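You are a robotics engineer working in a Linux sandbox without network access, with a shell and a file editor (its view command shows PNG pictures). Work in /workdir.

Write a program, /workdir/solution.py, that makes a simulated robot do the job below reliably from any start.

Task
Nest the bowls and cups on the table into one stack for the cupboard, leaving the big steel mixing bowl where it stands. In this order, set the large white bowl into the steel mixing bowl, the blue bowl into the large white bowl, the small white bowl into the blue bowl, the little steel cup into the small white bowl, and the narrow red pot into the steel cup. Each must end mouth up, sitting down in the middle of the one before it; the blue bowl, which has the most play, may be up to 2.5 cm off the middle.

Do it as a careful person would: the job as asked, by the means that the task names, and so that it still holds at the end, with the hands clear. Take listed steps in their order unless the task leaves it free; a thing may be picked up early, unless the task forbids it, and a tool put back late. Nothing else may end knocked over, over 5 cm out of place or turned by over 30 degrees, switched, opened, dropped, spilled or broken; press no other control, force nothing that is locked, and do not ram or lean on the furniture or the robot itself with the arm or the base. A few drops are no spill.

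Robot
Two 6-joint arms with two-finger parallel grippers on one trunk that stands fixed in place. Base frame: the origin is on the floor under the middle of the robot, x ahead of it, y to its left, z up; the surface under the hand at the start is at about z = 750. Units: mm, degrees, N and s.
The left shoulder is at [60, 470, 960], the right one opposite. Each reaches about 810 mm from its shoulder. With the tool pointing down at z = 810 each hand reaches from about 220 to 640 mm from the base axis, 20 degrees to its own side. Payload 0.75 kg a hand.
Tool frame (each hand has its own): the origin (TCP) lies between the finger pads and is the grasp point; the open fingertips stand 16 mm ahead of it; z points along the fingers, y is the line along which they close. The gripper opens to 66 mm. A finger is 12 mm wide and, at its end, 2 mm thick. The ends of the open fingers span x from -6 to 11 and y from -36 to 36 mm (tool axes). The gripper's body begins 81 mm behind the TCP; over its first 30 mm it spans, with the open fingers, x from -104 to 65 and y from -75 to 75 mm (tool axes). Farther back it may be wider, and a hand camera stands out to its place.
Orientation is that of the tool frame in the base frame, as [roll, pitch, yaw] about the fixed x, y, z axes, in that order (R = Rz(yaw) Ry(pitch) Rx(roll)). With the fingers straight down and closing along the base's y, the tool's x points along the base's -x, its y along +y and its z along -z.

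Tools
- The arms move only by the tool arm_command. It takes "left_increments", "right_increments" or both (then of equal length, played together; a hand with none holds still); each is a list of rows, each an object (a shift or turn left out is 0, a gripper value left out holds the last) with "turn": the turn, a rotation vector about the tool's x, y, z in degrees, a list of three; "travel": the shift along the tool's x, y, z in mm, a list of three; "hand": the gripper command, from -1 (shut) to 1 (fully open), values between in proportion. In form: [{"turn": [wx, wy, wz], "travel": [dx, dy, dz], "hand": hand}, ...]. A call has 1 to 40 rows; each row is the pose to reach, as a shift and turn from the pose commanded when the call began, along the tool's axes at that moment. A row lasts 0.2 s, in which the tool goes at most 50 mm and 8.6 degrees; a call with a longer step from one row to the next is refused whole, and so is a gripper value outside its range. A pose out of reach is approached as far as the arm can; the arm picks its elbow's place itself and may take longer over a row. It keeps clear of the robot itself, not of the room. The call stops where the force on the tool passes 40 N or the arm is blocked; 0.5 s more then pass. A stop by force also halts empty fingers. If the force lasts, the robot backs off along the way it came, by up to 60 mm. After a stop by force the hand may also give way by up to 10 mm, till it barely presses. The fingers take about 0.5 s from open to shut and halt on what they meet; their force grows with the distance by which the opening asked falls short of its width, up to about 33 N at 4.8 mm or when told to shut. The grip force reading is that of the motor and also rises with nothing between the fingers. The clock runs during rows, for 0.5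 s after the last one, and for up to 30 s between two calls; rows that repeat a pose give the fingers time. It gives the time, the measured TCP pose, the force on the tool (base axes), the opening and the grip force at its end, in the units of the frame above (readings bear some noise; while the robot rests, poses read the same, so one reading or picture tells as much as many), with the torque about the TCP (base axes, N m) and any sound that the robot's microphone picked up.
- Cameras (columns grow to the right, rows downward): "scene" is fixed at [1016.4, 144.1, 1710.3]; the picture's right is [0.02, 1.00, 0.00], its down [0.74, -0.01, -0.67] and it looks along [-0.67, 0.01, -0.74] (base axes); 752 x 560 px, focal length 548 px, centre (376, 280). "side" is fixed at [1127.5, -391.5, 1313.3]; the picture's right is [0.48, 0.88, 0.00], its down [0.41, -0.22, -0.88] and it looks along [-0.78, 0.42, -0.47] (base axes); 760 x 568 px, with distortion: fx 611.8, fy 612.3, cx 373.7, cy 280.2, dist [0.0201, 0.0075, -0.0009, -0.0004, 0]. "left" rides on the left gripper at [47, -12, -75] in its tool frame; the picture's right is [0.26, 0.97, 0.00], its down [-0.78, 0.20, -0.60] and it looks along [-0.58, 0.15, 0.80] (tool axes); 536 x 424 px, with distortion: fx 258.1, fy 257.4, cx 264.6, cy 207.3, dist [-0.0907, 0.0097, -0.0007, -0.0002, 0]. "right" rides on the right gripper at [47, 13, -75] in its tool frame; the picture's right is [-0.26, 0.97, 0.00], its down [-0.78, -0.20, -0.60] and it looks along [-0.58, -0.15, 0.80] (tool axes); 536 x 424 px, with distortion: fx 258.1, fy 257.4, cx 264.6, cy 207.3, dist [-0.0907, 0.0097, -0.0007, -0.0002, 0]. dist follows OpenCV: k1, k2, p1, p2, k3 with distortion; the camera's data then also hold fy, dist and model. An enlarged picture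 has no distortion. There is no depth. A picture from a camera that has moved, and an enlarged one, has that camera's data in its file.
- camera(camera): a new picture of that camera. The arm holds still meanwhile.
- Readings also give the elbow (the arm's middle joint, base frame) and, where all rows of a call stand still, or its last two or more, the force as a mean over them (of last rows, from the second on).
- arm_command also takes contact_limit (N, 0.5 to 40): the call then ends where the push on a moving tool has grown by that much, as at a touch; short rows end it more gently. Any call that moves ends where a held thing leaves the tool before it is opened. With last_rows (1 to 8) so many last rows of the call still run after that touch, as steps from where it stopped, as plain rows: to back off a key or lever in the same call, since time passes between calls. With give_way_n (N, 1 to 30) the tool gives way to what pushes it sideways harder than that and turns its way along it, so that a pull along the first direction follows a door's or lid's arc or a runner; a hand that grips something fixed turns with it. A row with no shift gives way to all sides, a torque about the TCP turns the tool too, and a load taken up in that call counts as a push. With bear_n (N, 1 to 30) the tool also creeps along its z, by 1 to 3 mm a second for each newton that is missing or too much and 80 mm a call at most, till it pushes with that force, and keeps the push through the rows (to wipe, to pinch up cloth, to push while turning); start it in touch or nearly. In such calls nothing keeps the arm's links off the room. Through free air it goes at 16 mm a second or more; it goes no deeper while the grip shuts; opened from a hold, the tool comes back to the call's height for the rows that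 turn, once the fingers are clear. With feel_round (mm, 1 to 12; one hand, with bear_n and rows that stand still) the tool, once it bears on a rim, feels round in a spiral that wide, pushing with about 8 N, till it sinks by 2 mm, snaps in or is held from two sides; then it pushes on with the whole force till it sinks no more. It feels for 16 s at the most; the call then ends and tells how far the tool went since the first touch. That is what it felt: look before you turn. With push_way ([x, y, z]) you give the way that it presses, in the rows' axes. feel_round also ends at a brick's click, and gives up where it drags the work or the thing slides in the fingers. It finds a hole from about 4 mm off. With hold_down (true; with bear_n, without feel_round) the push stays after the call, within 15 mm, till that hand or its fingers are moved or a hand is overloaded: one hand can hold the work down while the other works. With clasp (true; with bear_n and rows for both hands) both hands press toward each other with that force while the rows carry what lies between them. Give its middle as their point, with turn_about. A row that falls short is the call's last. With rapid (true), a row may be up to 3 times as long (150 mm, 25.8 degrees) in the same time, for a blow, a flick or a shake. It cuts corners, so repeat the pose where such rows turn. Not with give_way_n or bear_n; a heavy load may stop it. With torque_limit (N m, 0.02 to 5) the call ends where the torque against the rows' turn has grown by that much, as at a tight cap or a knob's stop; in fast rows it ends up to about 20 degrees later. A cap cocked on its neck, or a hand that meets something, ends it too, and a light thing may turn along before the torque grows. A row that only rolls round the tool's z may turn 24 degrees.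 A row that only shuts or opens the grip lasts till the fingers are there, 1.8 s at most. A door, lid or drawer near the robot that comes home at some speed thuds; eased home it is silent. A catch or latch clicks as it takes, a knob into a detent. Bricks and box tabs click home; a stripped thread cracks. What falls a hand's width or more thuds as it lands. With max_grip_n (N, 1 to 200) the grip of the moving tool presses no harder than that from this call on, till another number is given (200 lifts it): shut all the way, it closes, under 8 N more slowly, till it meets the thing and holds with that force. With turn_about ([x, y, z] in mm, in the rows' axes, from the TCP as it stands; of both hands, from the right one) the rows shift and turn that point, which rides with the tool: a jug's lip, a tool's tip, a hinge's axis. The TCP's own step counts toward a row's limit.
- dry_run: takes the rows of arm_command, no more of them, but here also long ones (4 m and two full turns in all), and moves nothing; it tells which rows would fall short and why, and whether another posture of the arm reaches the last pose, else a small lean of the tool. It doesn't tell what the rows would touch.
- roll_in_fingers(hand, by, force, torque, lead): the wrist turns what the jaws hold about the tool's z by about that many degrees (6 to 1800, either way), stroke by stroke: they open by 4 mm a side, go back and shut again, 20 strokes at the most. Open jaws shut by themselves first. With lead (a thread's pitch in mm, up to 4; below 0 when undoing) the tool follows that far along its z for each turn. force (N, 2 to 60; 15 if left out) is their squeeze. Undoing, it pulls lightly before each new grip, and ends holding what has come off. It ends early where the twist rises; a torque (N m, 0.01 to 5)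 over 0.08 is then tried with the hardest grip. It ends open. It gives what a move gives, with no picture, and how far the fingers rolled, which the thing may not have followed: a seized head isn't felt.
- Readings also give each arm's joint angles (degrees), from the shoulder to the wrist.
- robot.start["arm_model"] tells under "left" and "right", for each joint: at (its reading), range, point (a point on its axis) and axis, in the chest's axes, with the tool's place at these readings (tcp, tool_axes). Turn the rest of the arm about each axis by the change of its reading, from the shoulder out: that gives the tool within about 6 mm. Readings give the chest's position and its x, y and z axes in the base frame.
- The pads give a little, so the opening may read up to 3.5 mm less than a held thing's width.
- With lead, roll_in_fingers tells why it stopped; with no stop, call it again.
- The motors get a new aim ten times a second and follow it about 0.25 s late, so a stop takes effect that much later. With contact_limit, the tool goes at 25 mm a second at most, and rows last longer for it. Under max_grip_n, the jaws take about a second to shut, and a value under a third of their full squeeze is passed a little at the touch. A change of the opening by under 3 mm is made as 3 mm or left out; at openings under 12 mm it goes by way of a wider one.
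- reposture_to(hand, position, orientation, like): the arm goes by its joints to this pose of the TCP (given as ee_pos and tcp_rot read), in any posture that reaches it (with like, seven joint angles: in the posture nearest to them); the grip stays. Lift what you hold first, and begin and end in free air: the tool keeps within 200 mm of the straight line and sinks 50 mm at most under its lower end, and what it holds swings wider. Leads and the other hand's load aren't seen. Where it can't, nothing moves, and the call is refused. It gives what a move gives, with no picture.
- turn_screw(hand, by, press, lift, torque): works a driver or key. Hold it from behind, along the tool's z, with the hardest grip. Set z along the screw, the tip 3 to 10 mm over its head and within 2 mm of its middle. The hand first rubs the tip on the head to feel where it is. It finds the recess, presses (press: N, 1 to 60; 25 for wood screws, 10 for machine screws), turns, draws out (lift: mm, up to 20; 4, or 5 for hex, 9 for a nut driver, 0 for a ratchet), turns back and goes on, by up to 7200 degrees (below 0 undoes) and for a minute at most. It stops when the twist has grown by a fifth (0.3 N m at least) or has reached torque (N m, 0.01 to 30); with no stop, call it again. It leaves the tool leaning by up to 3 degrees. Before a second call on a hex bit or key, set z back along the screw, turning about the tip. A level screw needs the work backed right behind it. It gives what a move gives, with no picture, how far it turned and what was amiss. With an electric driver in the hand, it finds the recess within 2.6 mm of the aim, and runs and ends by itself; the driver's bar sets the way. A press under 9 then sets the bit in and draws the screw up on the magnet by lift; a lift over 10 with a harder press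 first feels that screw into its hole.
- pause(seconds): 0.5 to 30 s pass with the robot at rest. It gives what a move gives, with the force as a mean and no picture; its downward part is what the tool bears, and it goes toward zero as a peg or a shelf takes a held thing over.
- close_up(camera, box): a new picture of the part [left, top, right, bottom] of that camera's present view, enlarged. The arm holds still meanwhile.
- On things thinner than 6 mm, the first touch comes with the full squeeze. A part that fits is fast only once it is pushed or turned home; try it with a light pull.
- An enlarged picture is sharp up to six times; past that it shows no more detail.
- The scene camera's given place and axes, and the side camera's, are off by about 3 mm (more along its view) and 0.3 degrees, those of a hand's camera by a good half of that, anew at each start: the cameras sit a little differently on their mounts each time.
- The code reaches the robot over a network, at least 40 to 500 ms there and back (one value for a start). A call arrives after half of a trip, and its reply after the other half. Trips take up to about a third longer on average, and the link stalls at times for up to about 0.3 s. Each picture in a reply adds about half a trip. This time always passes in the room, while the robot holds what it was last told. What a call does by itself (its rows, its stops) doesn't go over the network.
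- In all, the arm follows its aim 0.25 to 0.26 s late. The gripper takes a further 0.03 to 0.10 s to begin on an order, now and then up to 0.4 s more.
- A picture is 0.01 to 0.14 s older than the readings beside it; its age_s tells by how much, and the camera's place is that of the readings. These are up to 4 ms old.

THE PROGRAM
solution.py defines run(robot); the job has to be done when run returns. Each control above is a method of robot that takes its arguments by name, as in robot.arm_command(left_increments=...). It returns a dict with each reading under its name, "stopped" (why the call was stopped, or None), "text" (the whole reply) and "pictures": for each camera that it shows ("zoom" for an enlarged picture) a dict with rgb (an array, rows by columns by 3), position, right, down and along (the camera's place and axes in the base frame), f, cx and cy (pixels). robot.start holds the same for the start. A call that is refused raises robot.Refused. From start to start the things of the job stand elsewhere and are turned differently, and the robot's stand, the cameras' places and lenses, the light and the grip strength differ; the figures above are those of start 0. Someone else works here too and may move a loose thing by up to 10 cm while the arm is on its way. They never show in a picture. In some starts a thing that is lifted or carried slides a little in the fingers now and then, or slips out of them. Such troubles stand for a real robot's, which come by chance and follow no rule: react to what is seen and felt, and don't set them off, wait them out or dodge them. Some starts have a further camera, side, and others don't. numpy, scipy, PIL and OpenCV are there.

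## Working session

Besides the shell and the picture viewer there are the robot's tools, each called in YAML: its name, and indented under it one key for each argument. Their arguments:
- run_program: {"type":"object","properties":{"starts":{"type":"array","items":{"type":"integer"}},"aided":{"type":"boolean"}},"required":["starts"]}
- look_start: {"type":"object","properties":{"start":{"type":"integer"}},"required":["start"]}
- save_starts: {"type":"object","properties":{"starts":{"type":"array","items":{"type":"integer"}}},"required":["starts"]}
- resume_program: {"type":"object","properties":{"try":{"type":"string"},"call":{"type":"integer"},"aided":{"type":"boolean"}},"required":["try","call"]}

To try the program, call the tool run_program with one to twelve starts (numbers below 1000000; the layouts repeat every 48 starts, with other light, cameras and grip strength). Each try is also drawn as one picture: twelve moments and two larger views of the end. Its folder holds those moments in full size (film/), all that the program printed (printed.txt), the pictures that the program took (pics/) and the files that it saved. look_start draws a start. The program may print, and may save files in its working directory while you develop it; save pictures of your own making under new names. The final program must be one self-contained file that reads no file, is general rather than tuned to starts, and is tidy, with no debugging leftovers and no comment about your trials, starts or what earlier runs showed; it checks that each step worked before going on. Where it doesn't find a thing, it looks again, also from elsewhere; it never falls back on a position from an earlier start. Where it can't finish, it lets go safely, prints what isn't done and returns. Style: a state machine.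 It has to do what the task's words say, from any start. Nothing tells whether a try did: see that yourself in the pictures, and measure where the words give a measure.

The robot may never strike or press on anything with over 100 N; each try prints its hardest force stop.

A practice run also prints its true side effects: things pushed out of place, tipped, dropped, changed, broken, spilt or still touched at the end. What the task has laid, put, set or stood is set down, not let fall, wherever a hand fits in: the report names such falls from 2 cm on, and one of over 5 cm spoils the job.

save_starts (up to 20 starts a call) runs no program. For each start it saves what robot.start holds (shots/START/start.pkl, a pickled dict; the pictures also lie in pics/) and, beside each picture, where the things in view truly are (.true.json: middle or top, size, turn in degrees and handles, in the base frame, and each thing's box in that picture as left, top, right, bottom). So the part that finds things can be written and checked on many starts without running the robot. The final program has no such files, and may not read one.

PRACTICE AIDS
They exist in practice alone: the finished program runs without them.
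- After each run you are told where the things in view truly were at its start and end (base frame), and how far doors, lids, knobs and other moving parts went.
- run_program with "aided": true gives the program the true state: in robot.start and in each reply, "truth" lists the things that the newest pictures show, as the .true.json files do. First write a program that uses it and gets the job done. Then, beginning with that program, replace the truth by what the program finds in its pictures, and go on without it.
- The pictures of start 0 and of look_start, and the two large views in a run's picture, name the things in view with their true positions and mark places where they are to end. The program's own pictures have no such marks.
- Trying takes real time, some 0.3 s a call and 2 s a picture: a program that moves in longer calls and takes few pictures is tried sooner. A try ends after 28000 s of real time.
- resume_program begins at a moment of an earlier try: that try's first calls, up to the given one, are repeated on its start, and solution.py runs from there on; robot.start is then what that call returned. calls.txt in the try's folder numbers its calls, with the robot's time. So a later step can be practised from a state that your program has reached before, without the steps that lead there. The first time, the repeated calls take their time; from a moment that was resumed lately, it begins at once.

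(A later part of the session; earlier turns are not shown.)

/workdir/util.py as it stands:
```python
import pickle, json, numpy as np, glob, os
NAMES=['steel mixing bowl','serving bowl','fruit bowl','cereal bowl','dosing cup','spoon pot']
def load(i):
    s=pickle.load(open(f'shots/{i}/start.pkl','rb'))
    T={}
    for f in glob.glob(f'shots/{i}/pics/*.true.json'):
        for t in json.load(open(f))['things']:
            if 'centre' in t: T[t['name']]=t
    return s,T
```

```bash
cd /workdir && python3 -c "
from util import *
import cv2
for i in range(20,60):
    s,T=load(i)
    print(i,len(s['pictures']),s['pictures']['scene']['position'],s['left_ee_pos'],s['right_ee_pos'],[T[n]['centre'][:2] for n in NAMES], set(tuple(T[n]['size']) for n in NAMES)==set(tuple(load(0)[1][n]['size']) for n in NAMES))
for k in range(4):
    ims=[cv2.resize(load(i)[0]['pictures']['scene']['rgb'][:,:,::-1],(500,372),interpolation=cv2.INTER_AREA) for i in range(k*12,k*12+12)]
    for j,im in enumerate(ims): cv2.putText(im,str(k*12+j),(5,20),0,0.7,(0,255,0),2)
    cv2.imwrite(f'/tmp/m{k}.jpg',np.vstack([np.hstack(ims[r*4:r*4+4]) for r in range(3)]))
"
```

```text
20 4 [ 797.7  281.6 1640.9] [311.6, 169.9, 1097.1] [273.1, -97.8, 1060.8] [[480.0, 0.0], [520.0, 260.0], [500.0, -250.0], [260.0, 223.0], [265.0, -10.0], [237.0, -316.0]] True
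21 4 [ 740.4 -539.3 2062.8] [311.0, 736.2, 1075.4] [281.3, -69.6, 1060.1] [[480.0, 0.0], [520.0, 260.0], [500.0, -250.0], [256.0, 255.0], [270.0, -40.0], [251.0, -191.0]] True
22 4 [1020.1  349.6 1930.5] [271.0, 105.8, 1102.5] [265.8, -117.0, 1097.4] [[480.0, 0.0], [520.0, 260.0], [500.0, -250.0], [300.0, 210.0], [253.0, 1.0], [259.0, -214.0]] True
23 4 [ 851.1 -477.2 1531.5] [352.8, 687.1, 1047.5] [263.4, -122.1, 1114.2] [[480.0, 0.0], [520.0, 260.0], [500.0, -250.0], [258.0, 118.0], [267.0, -183.0], [280.0, -316.0]] True
24 4 [ 827.6 -296.3 1604.9] [276.6, 88.0, 1060.3] [316.2, -160.4, 1094.2] [[480.0, 0.0], [520.0, 260.0], [500.0, -250.0], [261.0, 157.0], [239.0, -82.0], [265.0, -341.0]] True
25 4 [ 711.4 -684.9 1919.3] [323.8, 142.9, 1060.5] [271.4, -102.6, 1087.5] [[530.0, 0.0], [570.0, 260.0], [550.0, -250.0], [304.0, 197.0], [314.0, 55.0], [308.0, -320.0]] True
26 4 [ 996.7  467.9 1475.5] [361.2, 211.6, 1060.9] [275.6, -91.5, 1060.7] [[580.0, 0.0], [620.0, 260.0], [600.0, -250.0], [400.0, 210.0], [398.0, -4.0], [331.0, -252.0]] True
27 4 [ 714.7 -401.5 1666.6] [324.7, 143.1, 1061.0] [306.3, -178.5, 1061.1] [[480.0, -50.0], [520.0, 210.0], [500.0, -300.0], [300.0, 160.0], [262.0, -18.0], [240.0, -244.0]] True
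28 4 [ 903.9 -395.9 1673.6] [344.4, 699.7, 1085.8] [353.3, -224.6, 1060.9] [[530.0, -50.0], [570.0, 210.0], [550.0, -300.0], [302.0, 101.0], [307.0, -27.0], [288.0, -210.0]] True
29 4 [ 825.6  378.1 1601.2] [318.0, 156.2, 1060.6] [279.8, -76.3, 1060.3] [[480.0, 0.0], [520.0, 260.0], [500.0, -250.0], [267.0, 250.0], [250.0, -4.0], [244.0, -180.0]] True
30 4 [ 923.1 -133.9 1583.2] [349.1, 230.3, 1061.1] [280.9, -72.0, 1103.2] [[480.0, 50.0], [520.0, 310.0], [500.0, -200.0], [300.0, 260.0], [266.0, 54.0], [254.0, -122.0]] True
31 4 [ 897.  -560.6 1466.5] [339.7, 703.8, 1047.7] [322.8, -145.4, 1061.3] [[480.0, -50.0], [520.0, 210.0], [500.0, -300.0], [300.0, 160.0], [294.0, -43.0], [252.0, -210.0]] True
32 4 [1004.4 -258.3 1425. ] [313.8, 164.8, 1060.8] [279.5, -77.5, 1088.1] [[480.0, 50.0], [520.0, 310.0], [500.0, -200.0], [256.0, 159.0], [271.0, -70.0], [232.0, -188.0]] True
33 4 [ 889.9 -134.9 1626.2] [324.4, 142.9, 1060.4] [275.0, -92.9, 1085.0] [[480.0, 0.0], [520.0, 260.0], [500.0, -250.0], [300.0, 210.0], [260.0, -106.0], [257.0, -211.0]] True
34 4 [ 879.8  187.9 1633.2] [322.9, 146.3, 1060.8] [271.7, -102.3, 1110.9] [[480.0, 0.0], [520.0, 260.0], [500.0, -250.0], [300.0, 210.0], [278.0, 29.0], [270.0, -263.0]] True
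35 4 [ 960.5  141.9 1574.7] [300.6, 187.8, 1124.1] [287.4, -38.5, 1059.4] [[480.0, 50.0], [520.0, 310.0], [500.0, -200.0], [256.0, 232.0], [257.0, 76.0], [259.0, -127.0]] True
36 4 [ 775.3  896.8 1639.8] [307.8, 740.5, 1103.3] [279.3, -77.8, 1087.9] [[530.0, 0.0], [570.0, 260.0], [550.0, -250.0], [312.0, 254.0], [290.0, 57.0], [333.0, -289.0]] True
37 4 [ 813.6 -705.8 1793.1] [298.8, 191.1, 1082.5] [285.6, -51.1, 1059.7] [[480.0, 50.0], [520.0, 310.0], [500.0, -200.0], [300.0, 260.0], [251.0, 105.0], [233.0, -243.0]] True
38 4 [ 885.3  270.  1578.9] [271.2, 104.1, 1060.9] [325.9, -139.1, 1060.5] [[480.0, 0.0], [520.0, 260.0], [500.0, -250.0], [259.0, 240.0], [237.0, -70.0], [255.0, -308.0]] True
39 4 [ 745.8 -612.8 1904.7] [278.5, 219.1, 1124.9] [284.4, -56.7, 1059.3] [[480.0, 50.0], [520.0, 310.0], [500.0, -200.0], [255.0, 323.0], [266.0, 61.0], [228.0, -110.0]] True
40 4 [ 815.1 -418.4 1556.7] [361.0, 212.3, 1060.8] [283.9, -60.7, 1059.2] [[530.0, 50.0], [570.0, 310.0], [550.0, -200.0], [350.0, 260.0], [325.0, 76.0], [296.0, -156.0]] True
41 4 [ 773.3  120.4 1684.1] [259.9, 129.5, 1098.7] [395.9, -470.9, 1091.1] [[430.0, 0.0], [470.0, 260.0], [450.0, -250.0], [243.0, 228.0], [215.0, -43.0], [211.0, -314.0]] True
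42 4 [ 855.8  338.7 1577.4] [280.6, 75.0, 1061.1] [352.4, -225.7, 1060.7] [[480.0, -50.0], [520.0, 210.0], [500.0, -300.0], [257.0, 262.0], [265.0, -146.0], [276.0, -356.0]] True
43 4 [ 821.2 -370.5 1549.8] [309.1, 173.1, 1060.7] [281.0, -72.6, 1059.5] [[480.0, 50.0], [520.0, 310.0], [500.0, -200.0], [254.0, 267.0], [284.0, 51.0], [248.0, -208.0]] True
44 4 [ 369.5  750.3 1929.1] [316.6, 158.9, 1059.9] [319.8, -151.9, 1060.2] [[480.0, 0.0], [520.0, 260.0], [500.0, -250.0], [262.0, 203.0], [241.0, 37.0], [251.0, -334.0]] True
45 4 [ 678.  -515.8 1603.5] [275.1, 92.3, 1097.2] [324.8, -141.1, 1060.3] [[530.0, 0.0], [570.0, 260.0], [550.0, -250.0], [301.0, 163.0], [307.0, -84.0], [327.0, -259.0]] True
46 4 [1039.7   29.3 1722.8] [337.8, 706.1, 1050.4] [272.1, -101.6, 1100.8] [[480.0, -50.0], [520.0, 210.0], [500.0, -300.0], [300.0, 160.0], [292.0, 28.0], [271.0, -313.0]] True
47 4 [ 695.6  504.3 1625.1] [313.5, 165.8, 1061.1] [284.1, -58.4, 1059.9] [[480.0, 50.0], [520.0, 310.0], [500.0, -200.0], [300.0, 260.0], [270.0, 76.0], [254.0, -250.0]] True
48 4 [ 865.3  466.4 1934. ] [280.4, 75.1, 1060.8] [345.7, -236.3, 1060.7] [[480.0, -50.0], [520.0, 210.0], [500.0, -300.0], [262.0, 144.0], [268.0, -131.0], [280.0, -368.0]] True
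49 4 [ 879.  -391.3 1966.5] [356.9, 218.3, 1060.3] [278.5, -81.1, 1060.0] [[480.0, 50.0], [520.0, 310.0], [500.0, -200.0], [262.0, 263.0], [285.0, 51.0], [236.0, -63.0]] True
50 4 [ 575.5  712.9 1479.7] [294.0, 199.0, 1123.3] [270.4, -104.5, 1060.4] [[480.0, 50.0], [520.0, 310.0], [500.0, -200.0], [253.0, 284.0], [281.0, -36.0], [251.0, -270.0]] True
51 4 [ 833.1 -361.6 1617.7] [303.3, 183.0, 1111.7] [278.6, -80.3, 1060.6] [[530.0, 0.0], [570.0, 260.0], [550.0, -250.0], [297.0, 240.0], [292.0, 23.0], [294.0, -284.0]] True
52 4 [ 866.  -158.3 1651.8] [318.5, 155.5, 1061.5] [307.2, -177.0, 1060.6] [[480.0, -50.0], [520.0, 210.0], [500.0, -300.0], [300.0, 160.0], [271.0, -40.0], [256.0, -148.0]] True
53 4 [ 888.   442.1 1794.5] [317.5, 728.3, 1048.8] [271.7, -101.8, 1060.3] [[530.0, 0.0], [570.0, 260.0], [550.0, -250.0], [306.0, 229.0], [288.0, 9.0], [280.0, -336.0]] True
54 4 [1132.2 -108.4 1500.3] [317.9, 727.5, 1047.2] [270.4, -105.2, 1060.7] [[480.0, 0.0], [520.0, 260.0], [500.0, -250.0], [259.0, 323.0], [250.0, -91.0], [252.0, -344.0]] True
55 4 [ 921.7  699.7 1807.9] [307.3, 176.5, 1061.2] [280.7, -74.3, 1059.8] [[480.0, 0.0], [520.0, 260.0], [500.0, -250.0], [267.0, 233.0], [266.0, 39.0], [253.0, -156.0]] True
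56 4 [ 965.2  328.9 1518.1] [287.4, 207.4, 1146.7] [288.2, -32.9, 1059.8] [[480.0, 50.0], [520.0, 310.0], [500.0, -200.0], [264.0, 273.0], [262.0, 78.0], [236.0, -234.0]] True
57 4 [ 935.3   96.5 1567.5] [323.7, 144.9, 1061.1] [275.8, -88.3, 1060.6] [[480.0, 0.0], [520.0, 260.0], [500.0, -250.0], [253.0, 183.0], [239.0, 39.0], [245.0, -330.0]] True
58 4 [ 395.8  811.1 1810.2] [317.6, 727.8, 1047.4] [277.3, -83.7, 1059.4] [[530.0, 0.0], [570.0, 260.0], [550.0, -250.0], [301.0, 215.0], [303.0, -39.0], [329.0, -210.0]] True
59 4 [ 852.2  217.9 1646.2] [310.5, 171.0, 1113.1] [279.1, -78.1, 1059.6] [[480.0, 0.0], [520.0, 260.0], [500.0, -250.0], [253.0, 252.0], [234.0, 10.0], [274.0, -206.0]] True
```

View /tmp/m0.jpg

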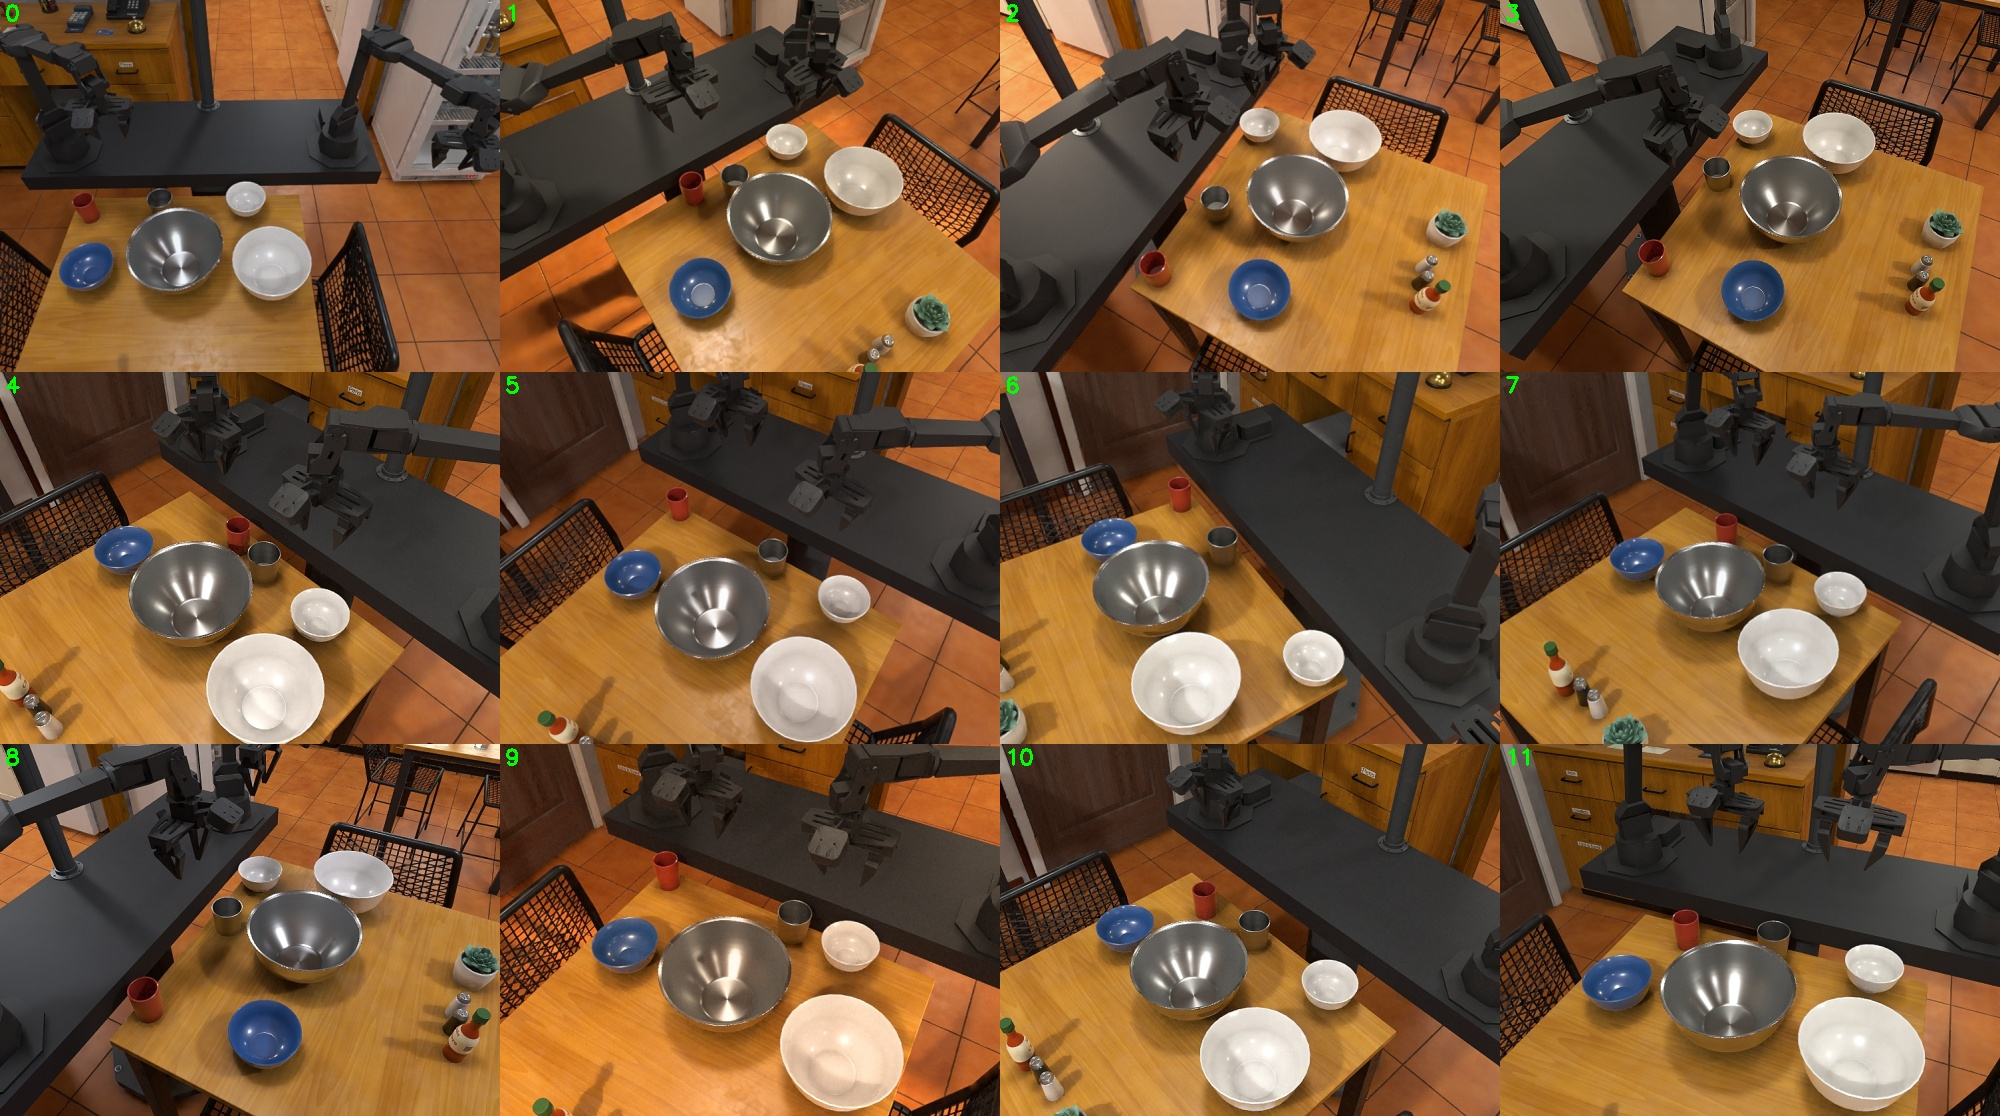

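View /tmp/m2.jpg

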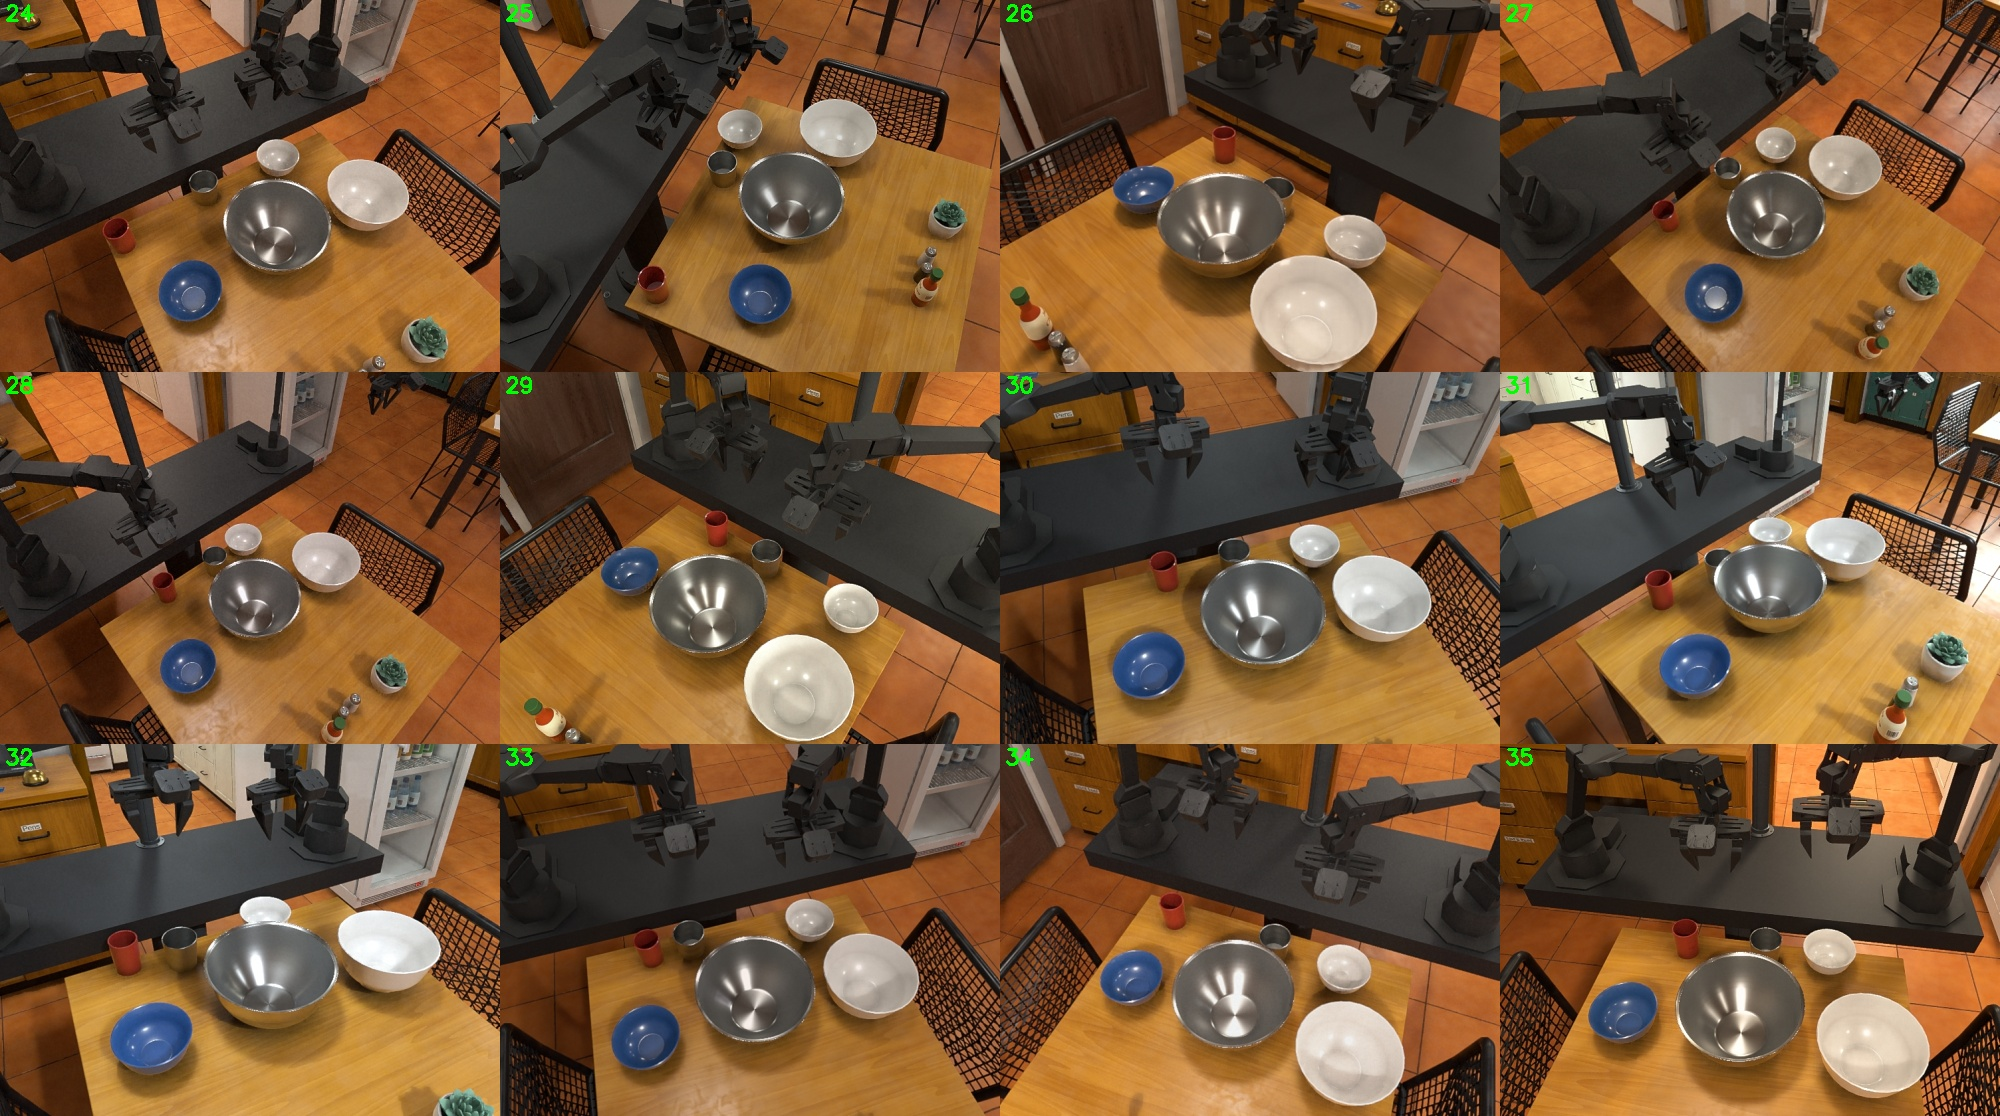

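```bash
cd /workdir && cat > solution.py <<'E'
import numpy as np, time, pickle, os
from scipy.spatial.transform import Rotation as Rot
def proj(p,X):
    d=np.asarray(X,float)-p['position']
    z=d@p['along']
    return np.array([p['cx']+p['f']*(d@p['right'])/z,p['cy']+p['f']*(d@p['down'])/z]),p['f']/z
def run(robot):
    s=robot.start
    print(os.getcwd(),os.cpu_count(),[a for a in dir(robot) if a[0]!='_'])
    t=time.process_time(); a=np.random.rand(1000,1000); a@a; print('cpu',time.process_time()-t)
    def zoom(cam,X,r):
        uv,k=proj(s['pictures'][cam],X)
        box=[int(uv[0]-r*k),int(uv[1]-r*k),int(uv[0]+r*k),int(uv[1]+r*k)]
        t=time.time()
        try:
            o=robot.close_up(camera=cam,box=box)
            print(box,time.time()-t,o['text'],{k:(v if k!='rgb' else v.shape) for k,v in o['pictures']['zoom'].items()},list(o))
        except robot.Refused as e: print('refused',box,e)
    T={t['name']:t for t in s['truth'] if 'centre' in t}
    for n,t in T.items():
        zoom('side',t['centre'],t['size'][0]*0.6+20)
        zoom('scene',t['centre'],t['size'][0]*0.6+20)
    for h in ('left','right'):
        zoom('side',np.array(s[h+'_ee_pos'])+[0,0,60],130)
        zoom('scene',np.array(s[h+'_ee_pos'])+[0,0,60],130)
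    for g in (0,-0.5,-1):
        t=time.time()
        o=robot.arm_command(left_increments=[{'hand':g}],right_increments=[{'hand':g}])
        print(time.time()-t,o['text'],list(o),list(o['pictures']))
    for h in ('left','right'):
        zoom('side',np.array(s[h+'_ee_pos'])+[0,0,60],130)
    o=robot.dry_run(right_increments=[{'travel':[-100,50,200]},{'travel':[-300,150,200]}])
    print(o)
    o=robot.camera(camera='right'); print(o['text'],list(o))
    print(o.get('truth'))
E
```

```text
(no output)
```

run_program:
  starts: [4]
  aided: true

```text
start 4: the program ran to its end; ended at 8 s after 23 calls; force stops 0; side effects: none; picture: runs/004_start4/film.png
truly, at the start (base frame, mm): serving bowl middle [520.0, 210.0, 808.0], turned -90.0 degrees; mixing bowl top [480.0, -50.0, 754.0], turned -90.0 degrees; fruit bowl middle [500.0, -300.0, 786.0], turned -90.0 degrees; serving bowl top [520.0, 210.0, 761.0], turned -90.0 degrees; cereal bowl middle [300.0, 160.0, 785.0], turned -90.0 degrees; fruit bowl top [500.0, -300.0, 761.0], turned -90.0 degrees; dosing cup middle [271.0, -40.0, 788.0], turned -70.0 degrees; bowl top [300.0, 160.0, 761.0], turned -90.0 degrees; spoon pot middle [256.0, -148.0, 793.0], turned 151.0 degrees; grinder cup top [271.0, -40.0, 754.0], turned -70.0 degrees; steel mixing bowl middle [480.0, -50.0, 812.0], turned -90.0 degrees
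truly, at the end (base frame, mm): serving bowl middle [520.0, 210.0, 808.0], turned -90.0 degrees; mixing bowl top [480.0, -50.0, 754.0], turned -90.0 degrees; fruit bowl middle [500.0, -300.0, 786.0], turned -90.0 degrees; serving bowl top [520.0, 210.0, 761.0], turned -90.0 degrees; cereal bowl middle [300.0, 160.0, 785.0], turned -90.0 degrees; fruit bowl top [500.0, -300.0, 761.0], turned -90.0 degrees; dosing cup middle [271.0, -40.0, 788.0], turned -70.0 degrees; bowl top [300.0, 160.0, 761.0], turned -90.0 degrees; spoon pot middle [256.0, -148.0, 793.0], turned 151.0 degrees; grinder cup top [271.0, -40.0, 754.0], turned -70.0 degrees; steel mixing bowl middle [480.0, -50.0, 812.0], turned -90.0 degrees
.0], 'size': [89.0, 89.0], 'yaw': -90.0}, {'name': 'fruit bowl', 'centre': [500.0, -300.0, 786.0], 'size': [144.0, 137.0, 71.0], 'yaw': -90.0, 'tilt': 0, 'foot_top_z': [750.0, 821.0]}, {'name': 'serving bowl', 'top': [520.0, 210.0, 761.0], 'size': [75.0, 75.0], 'yaw': -90.0}, {'name': 'cereal bowl', 'centre': [300.0, 160.0, 785.0], 'size': [128.0, 122.0, 69.0], 'yaw': -90.0, 'tilt': 0, 'foot_top_z': [750.0, 819.0]}, {'name': 'fruit bowl', 'top': [500.0, -300.0, 761.0], 'size': [55.0, 55.0], 'yaw': -90.0}, {'name': 'dosing cup', 'centre': [271.0, -40.0, 788.0], 'size': [80.0, 76.0, 75.0], 'yaw': -70.0, 'tilt': 0, 'foot_top_z': [750.0, 825.0]}, {'name': 'bowl', 'top': [300.0, 160.0, 761.0], 'size': [48.0, 48.0], 'yaw': -90.0}, {'name': 'spoon pot', 'centre': [256.0, -148.0, 793.0], 'size': [64.0, 61.0, 85.0], 'yaw': 151.0, 'tilt': 0, 'foot_top_z': [750.0, 835.0]}, {'name': 'grinder cup', 'top': [271.0, -40.0, 754.0], 'size': [47.0, 47.0], 'yaw': -70.0}, {'name': 'steel mixing bowl', 'centre': [480.0, -50.0, 812.0], 'size': [260.0, 256.0, 125.0], 'yaw': -90.0, 'tilt':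 0, 'foot_top_z': [750.0, 875.0]}], 'pictures': {}}
taken ['stopped', 'text', 'taken', 'truth', 'pictures']
[{'name': 'serving bowl', 'centre': [520.0, 210.0, 808.0], 'size': [210.0, 200.0, 116.0], 'yaw': -90.0, 'tilt': 0, 'foot_top_z': [750.0, 866.0]}, {'name': 'mixing bowl', 'top': [480.0, -50.0, 754.0], 'size': [89.0, 89.0], 'yaw': -90.0}, {'name': 'fruit bowl', 'centre': [500.0, -300.0, 786.0], 'size': [144.0, 137.0, 71.0], 'yaw': -90.0, 'tilt': 0, 'foot_top_z': [750.0, 821.0]}, {'name': 'serving bowl', 'top': [520.0, 210.0, 761.0], 'size': [75.0, 75.0], 'yaw': -90.0}, {'name': 'cereal bowl', 'centre': [300.0, 160.0, 785.0], 'size': [128.0, 122.0, 69.0], 'yaw': -90.0, 'tilt': 0, 'foot_top_z': [750.0, 819.0]}, {'name': 'fruit bowl', 'top': [500.0, -300.0, 761.0], 'size': [55.0, 55.0], 'yaw': -90.0}, {'name': 'dosing cup', 'centre': [271.0, -40.0, 788.0], 'size': [80.0, 76.0, 75.0], 'yaw': -70.0, 'tilt': 0, 'foot_top_z': [750.0, 825.0]}, {'name': 'bowl', 'top': [300.0, 160.0, 761.0], 'size': [48.0, 48.0], 'yaw': -90.0}, {'name': 'spoon pot', 'centre': [256.0, -148.0, 793.0], 'size': [64.0, 61.0, 85.0], 'yaw': 151.0, 'tilt': 0, 'foot_top_z': [750.0, 835.0]}, {'name': 'grinder cup', 'top': [271.0, -40.0, 754.0], 'size': [47.0, 47.0], 'yaw': -70.0}, {'name': 'steel mixing bowl', 'centre': [480.0, -50.0, 812.0], 'size': [260.0, 256.0, 125.0], 'yaw': -90.0, 'tilt': 0, 'foot_top_z': [750.0, 875.0]}]
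```

```bash
cd /workdir && ls -R runs/004_start4 | head -100; cut -c1-900 runs/004_start4/printed.txt | grep -v "^\[{'name" | head -120; cat runs/004_start4/calls.txt | head -30
```

```text
runs/004_start4:
calls.txt
film
film.png
pics
printed.txt
solution.py

runs/004_start4/film:
00_0s.png
01_0s.png
02_0s.png
03_6s.png
04_6s.png
05_6s.png
06_6s.png
07_6s.png
08_6s.png
09_8s.png
10_8s.png
11_8s.png

runs/004_start4/pics:
000_left.json
000_left.png
000_right.json
000_right.png
000_scene.json
000_scene.png
000_side.json
000_side.png
001_zoom.json
001_zoom.png
002_zoom.json
002_zoom.png
003_zoom.json
003_zoom.png
004_zoom.json
004_zoom.png
005_zoom.json
005_zoom.png
006_zoom.json
006_zoom.png
007_zoom.json
007_zoom.png
008_zoom.json
008_zoom.png
009_zoom.json
009_zoom.png
010_zoom.json
010_zoom.png
011_zoom.json
011_zoom.png
017_right.json
017_right.png
/workdir/runs/004_start4 2 ['Refused', 'start']
cpu 0.07220835199999998
[461, 178, 677, 394] 1.1497206687927246 2.63 times; it has an f, cx and cy of its own {'position': array([ 832.2, -750.1, 1087.2]), 'right': array([0.837 , 0.5472, 0.    ]), 'down': array([ 0.1464, -0.2239, -0.9636]), 'along': array([-0.5272,  0.8065, -0.2675]), 'f': 1979.0, 'cx': -133.5, 'cy': 268.8, 'age_s': 0.046, 'rgb': (568, 760, 3)} ['stopped', 'text', '2.63 times; it has an f, cx and cy of its own', 'truth', 'pictures']
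refused [278, 371, 511, 604] 604 is not a number from 0 to 560
refused [205, 321, 464, 580] 580 is not a number from 0 to 568
[125, 211, 252, 337] 1.475210428237915 4.44 times; it has an f, cx and cy of its own {'position': array([ 769. ,  436.2, 1573.7]), 'right': array([-0.7224,  0.6915,  0.    ]), 'down': array([ 0.515 ,  0.538 , -0.6673]), 'along': array([-0.4615, -0.482 , -0.7448]), 'f': 2813.1, 'cx': 1209.3, 'cy': 306.7, 'age_s': 0.027, 'rgb': (560, 752, 3)} ['stopped', 'text', '4.44 times; it has an f, cx and cy of its own', 'truth', 'pictures']
[343, 220, 476, 353] 0.9195952415466309 4.28 times; it has an f, cx and cy of its own {'position': array([ 832.2, -750.1, 1087.2]), 'right': array([0.837 , 0.5472, 0.    ]), 'down': array([ 0.1464, -0.2239, -0.9636]), 'along': array([-0.5272,  0.8065, -0.2675]), 'f': 3213.2, 'cx': 226.7, 'cy': 257.0, 'age_s': 0.024, 'rgb': (568, 760, 3)} ['stopped', 'text', '4.28 times; it has an f, cx and cy of its own', 'truth', 'pictures']
[410, 306, 541, 437] 0.8138933181762695 4.28 times; it has an f, cx and cy of its own {'position': array([ 769. ,  436.2, 1573.7]), 'right': array([-0.7224,  0.6915,  0.    ]), 'down': array([ 0.515 ,  0.538 , -0.6673]), 'along': array([-0.4615, -0.482 , -0.7448]), 'f': 2705.7, 'cx': -49.3, 'cy': -111.1, 'age_s': 0.044, 'rgb': (560, 752, 3)} ['stopped', 'text', '4.28 times; it has an f, cx and cy of its own', 'truth', 'pictures']
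[255, 263, 363, 371] 0.9660310745239258 5.27 times; it has an f, cx and cy of its own {'position': array([ 832.2, -750.1, 1087.2]), 'right': array([0.837 , 0.5472, 0.    ]), 'down': array([ 0.1464, -0.2239, -0.9636]), 'along': array([-0.5272,  0.8065, -0.2675]), 'f': 3956.4, 'cx': 720.4, 'cy': 90.6, 'age_s': 0.027, 'rgb': (568, 760, 3)} ['stopped', 'text', '5.27 times; it has an f, cx and cy of its own', 'truth', 'pictures']
[353, 245, 435, 328] 0.9537782669067383 6.75 times; it has an f, cx and cy of its own {'position': array([ 769. ,  436.2, 1573.7]), 'right': array([-0.7224,  0.6915,  0.    ]), 'down': array([ 0.515 ,  0.538 , -0.6673]), 'along': array([-0.4615, -0.482 , -0.7448]), 'f': 4270.5, 'cx': 254.6, 'cy': 236.1, 'age_s': 0.022, 'rgb': (560, 752, 3)} ['stopped', 'text', '6.75 times; it has an f, cx and cy of its own', 'truth', 'pictures']
[190, 285, 292, 386] 1.0060145854949951 5.63 times; it has an f, cx and cy of its own {'position': array([ 832.2, -750.1, 1087.2]), 'right': array([0.837 , 0.5472, 0.    ]), 'down': array([ 0.1464, -0.2239, -0.9636]), 'along': array([-0.5272,  0.8065, -0.2675]), 'f': 4231.4, 'cx': 1126.6, 'cy': -27.2, 'age_s': 0.025, 'rgb': (568, 760, 3)} ['stopped', 'text', '5.63 times; it has an f, cx and cy of its own', 'truth', 'pictures']
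[323, 213, 390, 280] 0.8398799896240234 8.36 times; it has an f, cx and cy of its own {'position': array([ 769. ,  436.2, 1573.7]), 'right': array([-0.7224,  0.6915,  0.    ]), 'down': array([ 0.515 ,  0.538 , -0.6673]), 'along': array([-0.4615, -0.482 , -0.7448]), 'f': 5290.3, 'cx': 539.0, 'cy': 560.0, 'age_s': 0.025, 'rgb': (560, 752, 3)} ['stopped', 'text', '8.36 times; it has an f, cx and cy of its own', 'truth', 'pictures']
[293, 171, 614, 492] 1.0221562385559082 1.77 times; it has an f, cx and cy of its own {'position': array([ 832.2, -750.1, 1087.2]), 'right': array([0.837 , 0.5472, 0.    ]), 'down': array([ 0.1464, -0.2239, -0.9636]), 'along': array([-0.5272,  0.8065, -0.2675]), 'f': 1332.6, 'cx': 238.7, 'cy': 193.3, 'age_s': 0.042, 'rgb': (568, 760, 3)} ['stopped', 'text', '1.77 times; it has an f, cx and cy of its own', 'truth', 'pictures']
[170, 227, 408, 465] 0.8886008262634277 2.35 times; it has an f, cx and cy of its own {'position': array([ 769. ,  436.2, 1573.7]), 'right': array([-0.7224,  0.6915,  0.    ]), 'down': array([ 0.515 ,  0.538 , -0.6673]), 'along': array([-0.4615, -0.482 , -0.7448]), 'f': 1489.3, 'cx': 580.7, 'cy': 124.7, 'age_s': 0.052, 'rgb': (560, 752, 3)} ['stopped', 'text', '2.35 times; it has an f, cx and cy of its own', 'truth', 'pictures']
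refused [323, -54, 522, 144] -54 is not a number from 0 to 568
[365, 81, 605, 322] 1.020808219909668 2.32 times; it has an f, cx and cy of its own {'position': array([ 769. ,  436.2, 1573.7]), 'right': array([-0.7224,  0.6915,  0.    ]), 'down': array([ 0.515 ,  0.538 , -0.6673]), 'along': array([-0.4615, -0.482 , -0.7448]), 'f': 1470.7, 'cx': 122.7, 'cy': 462.4, 'age_s': 0.033, 'rgb': (560, 752, 3)} ['stopped', 'text', '2.32 times; it has an f, cx and cy of its own', 'truth', 'pictures']
refused [145, -93, 406, 167] -93 is not a number from 0 to 568
refused [214, -4, 413, 194] -4 is not a number from 0 to 560
1.7954151630401611 clock: 4.7
left_ee_pos: [325.0, 143.2, 1060.8]
left_tcp_rot: [179.4, -0.3, 180.0]
left_contact_force: [4.9, -6.0, 5.3]
left_mean force: [2.71, -2.63, 2.87]
left_torque: [0.21, 0.32, 0.0]
left_finger_gap: 33.1
left_finger_force: 0.0
left_joint angles: [51.0, 12.6, 0.0, 73.4, -0.1, 94.7, 51.0]
left_elbow: [138.1, 373.9, 1240.0]
right_ee_pos: [322.3, -146.9, 1060.3]
right_tcp_rot: [-179.4, -0.5, -180.0]
right_contact_force: [5.7, 5.5, 4.6]
right_mean force: [2.55, 2.58, 2.69]
right_torque: [-0.24, 0.3, 0.0]
right_finger_gap: 33.1
right_finger_force: 0.1
right_joint angles: [50.9, 11.8, 0.0, 74.7, 0.0, 94.4, 50.8]
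right_elbow: [135.0, -377.0, 1242.0]
left joints allow a turn about the tool's z of: [220.0, -120.0]
right joints allow a turn about the tool's z of: [120.0, -220.0]
chest position: [0.1, -0.1, 960.1]
chest axes: [[1.0, 0.0, 0.0], [0.0, 1.0, 0.0], [0.0, 0.0, 1.0]] ['stopped', 'text', 'clock', 'left_ee_pos', 'left_tcp_rot', 'left_contact_force', 'left_mean force', 'left_torque', 'left_finger_gap', 'left_finger_force', 'left_joint angles', 'left_elbow', 'right_ee_pos', 'right_tcp_rot', 'right_contact_force', 'right_mean force', 'right_torque', 'right_finger_gap', 'right_finger_force', 'right_joint angles', 'right_elbow', "left joints allow a turn about the tool's z of", "right joints allow a turn about the tool's z of", 'chest position', 'chest axes', 'truth', 'pictures'] []
1.2719080448150635 clock: 5.8
left_ee_pos: [324.9, 143.3, 1060.8]
left_tcp_rot: [179.4, -0.3, 180.0]
left_contact_force: [0.8, 0.8, -1.8]
left_mean force: [1.84, -1.38, 0.86]
left_torque: [-0.35, -0.12, 0.0]
left_finger_gap: 17.1
left_finger_force: 0.1
left_joint angles: [51.0, 12.6, 0.0, 73.4, -0.1, 94.7, 51.0]
left_elbow: [138.1, 373.9, 1240.0]
right_ee_pos: [322.1, -147.2, 1060.3]
right_tcp_rot: [-179.3, -0.6, -180.0]
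right_contact_force: [-4.3, -4.6, -4.6]
right_mean force: [-1.35, -2.46, -2.13]
right_torque: [0.29, -0.19, 0.0]
right_finger_gap: 15.9
right_finger_force: 0.1
right_joint angles: [50.9, 11.8, 0.0, 74.7, 0.0, 94.4, 50.8]
right_elbow: [135.0, -377.0, 1242.0]
left joints allow a turn about the tool's z of: [220.0, -120.0]
right joints allow a turn about the tool's z of: [120.0, -220.0]
chest position: [0.1, -0.1, 960.1]
chest axes: [[1.0, 0.0, 0.0], [0.0, 1.0, 0.0], [0.0, 0.0, 1.0]] ['stopped', 'text', 'clock', 'left_ee_pos', 'left_tcp_rot', 'left_contact_force', 'left_mean force', 'left_torque', 'left_finger_gap', 'left_finger_force', 'left_joint angles', 'left_elbow', 'right_ee_pos', 'right_tcp_rot', 'right_contact_force', 'right_mean force', 'right_torque', 'right_finger_gap', 'right_finger_force', 'right_joint angles', 'right_elbow', "left joints allow a turn about the tool's z of", "right joints allow a turn about the tool's z of", 'chest position', 'chest axes', 'truth', 'pictures'] []
1.7391114234924316 clock: 6.8
left_ee_pos: [324.7, 143.6, 1060.8]
left_tcp_rot: [179.3, -0.4, -180.0]
left_contact_force: [-5.3, 7.4, -5.6]
left_mean force: [-3.9, 5.02, -4.21]
left_torque: [-0.35, -0.15, -0.01]
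left_finger_gap: 0.0
left_finger_force: 25.4
left_joint angles: [51.0, 12.6, 0.0, 73.4, -0.1, 94.8, 51.0]
left_elbow: [138.1, 373.9, 1240.0]
right_ee_pos: [321.9, -147.4, 1060.3]
right_tcp_rot: [-179.2, -0.6, -180.0]
right_contact_force: [-5.5, -6.1, -5.6]
right_mean force: [-4.62, -6.14, -5.23]
right_torque: [0.32, -0.19, 0.0]
right_finger_gap: 0.0
right_finger_force: 25.8
right_joint angles: [50.9, 11.8, 0.0, 74.7, 0.0, 94.5, 50.8]
right_elbow: [135.0, -377.0, 1242.0]
left joints allow a turn about the tool's z of: [220.0, -120.0]
right joints allow a turn about the tool's z of: [120.0, -220.0]
chest position: [0.1, -0.1, 960.1]
chest axes: [[1.0, 0.0, 0.0], [0.0, 1.0, 0.0], [0.0, 0.0, 1.0]] ['stopped', 'text', 'clock', 'left_ee_pos', 'left_tcp_rot', 'left_contact_force', 'left_mean force', 'left_torque', 'left_finger_gap', 'left_finger_force', 'left_joint angles', 'left_elbow', 'right_ee_pos', 'right_tcp_rot', 'right_contact_force', 'right_mean force', 'right_torque', 'right_finger_gap', 'right_finger_force', 'right_joint angles', 'right_elbow', "left joints allow a turn about the tool's z of", "right joints allow a turn about the tool's z of", 'chest position', 'chest axes', 'truth', 'pictures'] []
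refused [323, -54, 522, 144] -54 is not a number from 0 to 568
refused [145, -93, 406, 167] -93 is not a number from 0 to 568
{'stopped': None, 'text': 'right hand would fall short: row 2 (row 2: joint 2 at its end (1 is at the shoulder); short by 144.0 mm and 0.0 degrees; no clear posture reaches the last pose from here)', 'right hand would fall short': 'row 2 (row 2: joint 2 at its end (1 is at the shoulder); short by 144.0 mm and 0.0 degrees; no clear posture reaches the last pose from here)', 'truth': [{'name': 'serving bowl', 'centre': [520.0, 210.0, 808.0], 'size': [210.0, 200.0, 116.0], 'yaw': -90.0, 'tilt': 0, 'foot_top_z': [750.0, 866.0]}, {'name': 'mixing bowl', 'top': [480.0, -50.0, 754.0], 'size': [89.0, 89.0], 'yaw': -90.0}, {'name': 'fruit bowl', 'centre': [500.0, -300.0, 786.0], 'size': [144.0, 137.0, 71.0], 'yaw': -90.0, 'tilt': 0, 'foot_top_z': [750.0, 821.0]}, {'name': 'serving bowl', 'top': [520.0, 210.0, 761.0], 'size': [75.0, 75.0], 'yaw': -90.0}, {'name': 'cereal bowl', 'centre': [300.0, 1
taken ['stopped', 'text', 'taken', 'truth', 'pictures']
1 0.2 s close_up
2 0.9 s close_up
3 1.1 s close_up
4 1.4 s close_up
5 1.6 s close_up
6 1.9 s close_up
7 2.1 s close_up
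8 2.4 s close_up
9 2.6 s close_up
10 2.8 s close_up
11 3.2 s close_up
12 4.7 s arm_command
13 5.8 s arm_command
14 6.8 s arm_command
15 7.3 s dry_run
16 7.5 s camera
```

```bash
cd /workdir && cat > mont.py <<'E'
import sys, cv2, numpy as np
def mont(ims,cols,w,out,labels=None):
    h=int(w*0.75); t=[]
    for k,im in enumerate(ims):
        if isinstance(im,str):
            lab=im.split('/')[-1]; im=cv2.imread(im)
        else: lab=labels[k] if labels else str(k)
        s=min(w/im.shape[1],h/im.shape[0])
        r=cv2.resize(im,None,fx=s,fy=s,interpolation=cv2.INTER_AREA if s<1 else cv2.INTER_CUBIC)
        c=np.zeros((h,w,3),np.uint8); c[:min(h,r.shape[0]),:min(w,r.shape[1])]=r[:h,:w]
        cv2.putText(c,lab,(4,16),0,0.5,(0,255,0),1); t.append(c)
    while len(t)%cols: t.append(np.zeros((h,w,3),np.uint8))
    cv2.imwrite(out,np.vstack([np.hstack(t[i:i+cols]) for i in range(0,len(t),cols)]),[cv2.IMWRITE_JPEG_QUALITY,92])
if __name__=='__main__':
    mont(sys.argv[3:],int(sys.argv[1]),int(sys.argv[2]),'/tmp/m.jpg')
E
python3 mont.py 3 600 runs/004_start4/pics/0{01,02,03,05,06,07,08,09,11}_zoom.png
```

```text
(no output)
```

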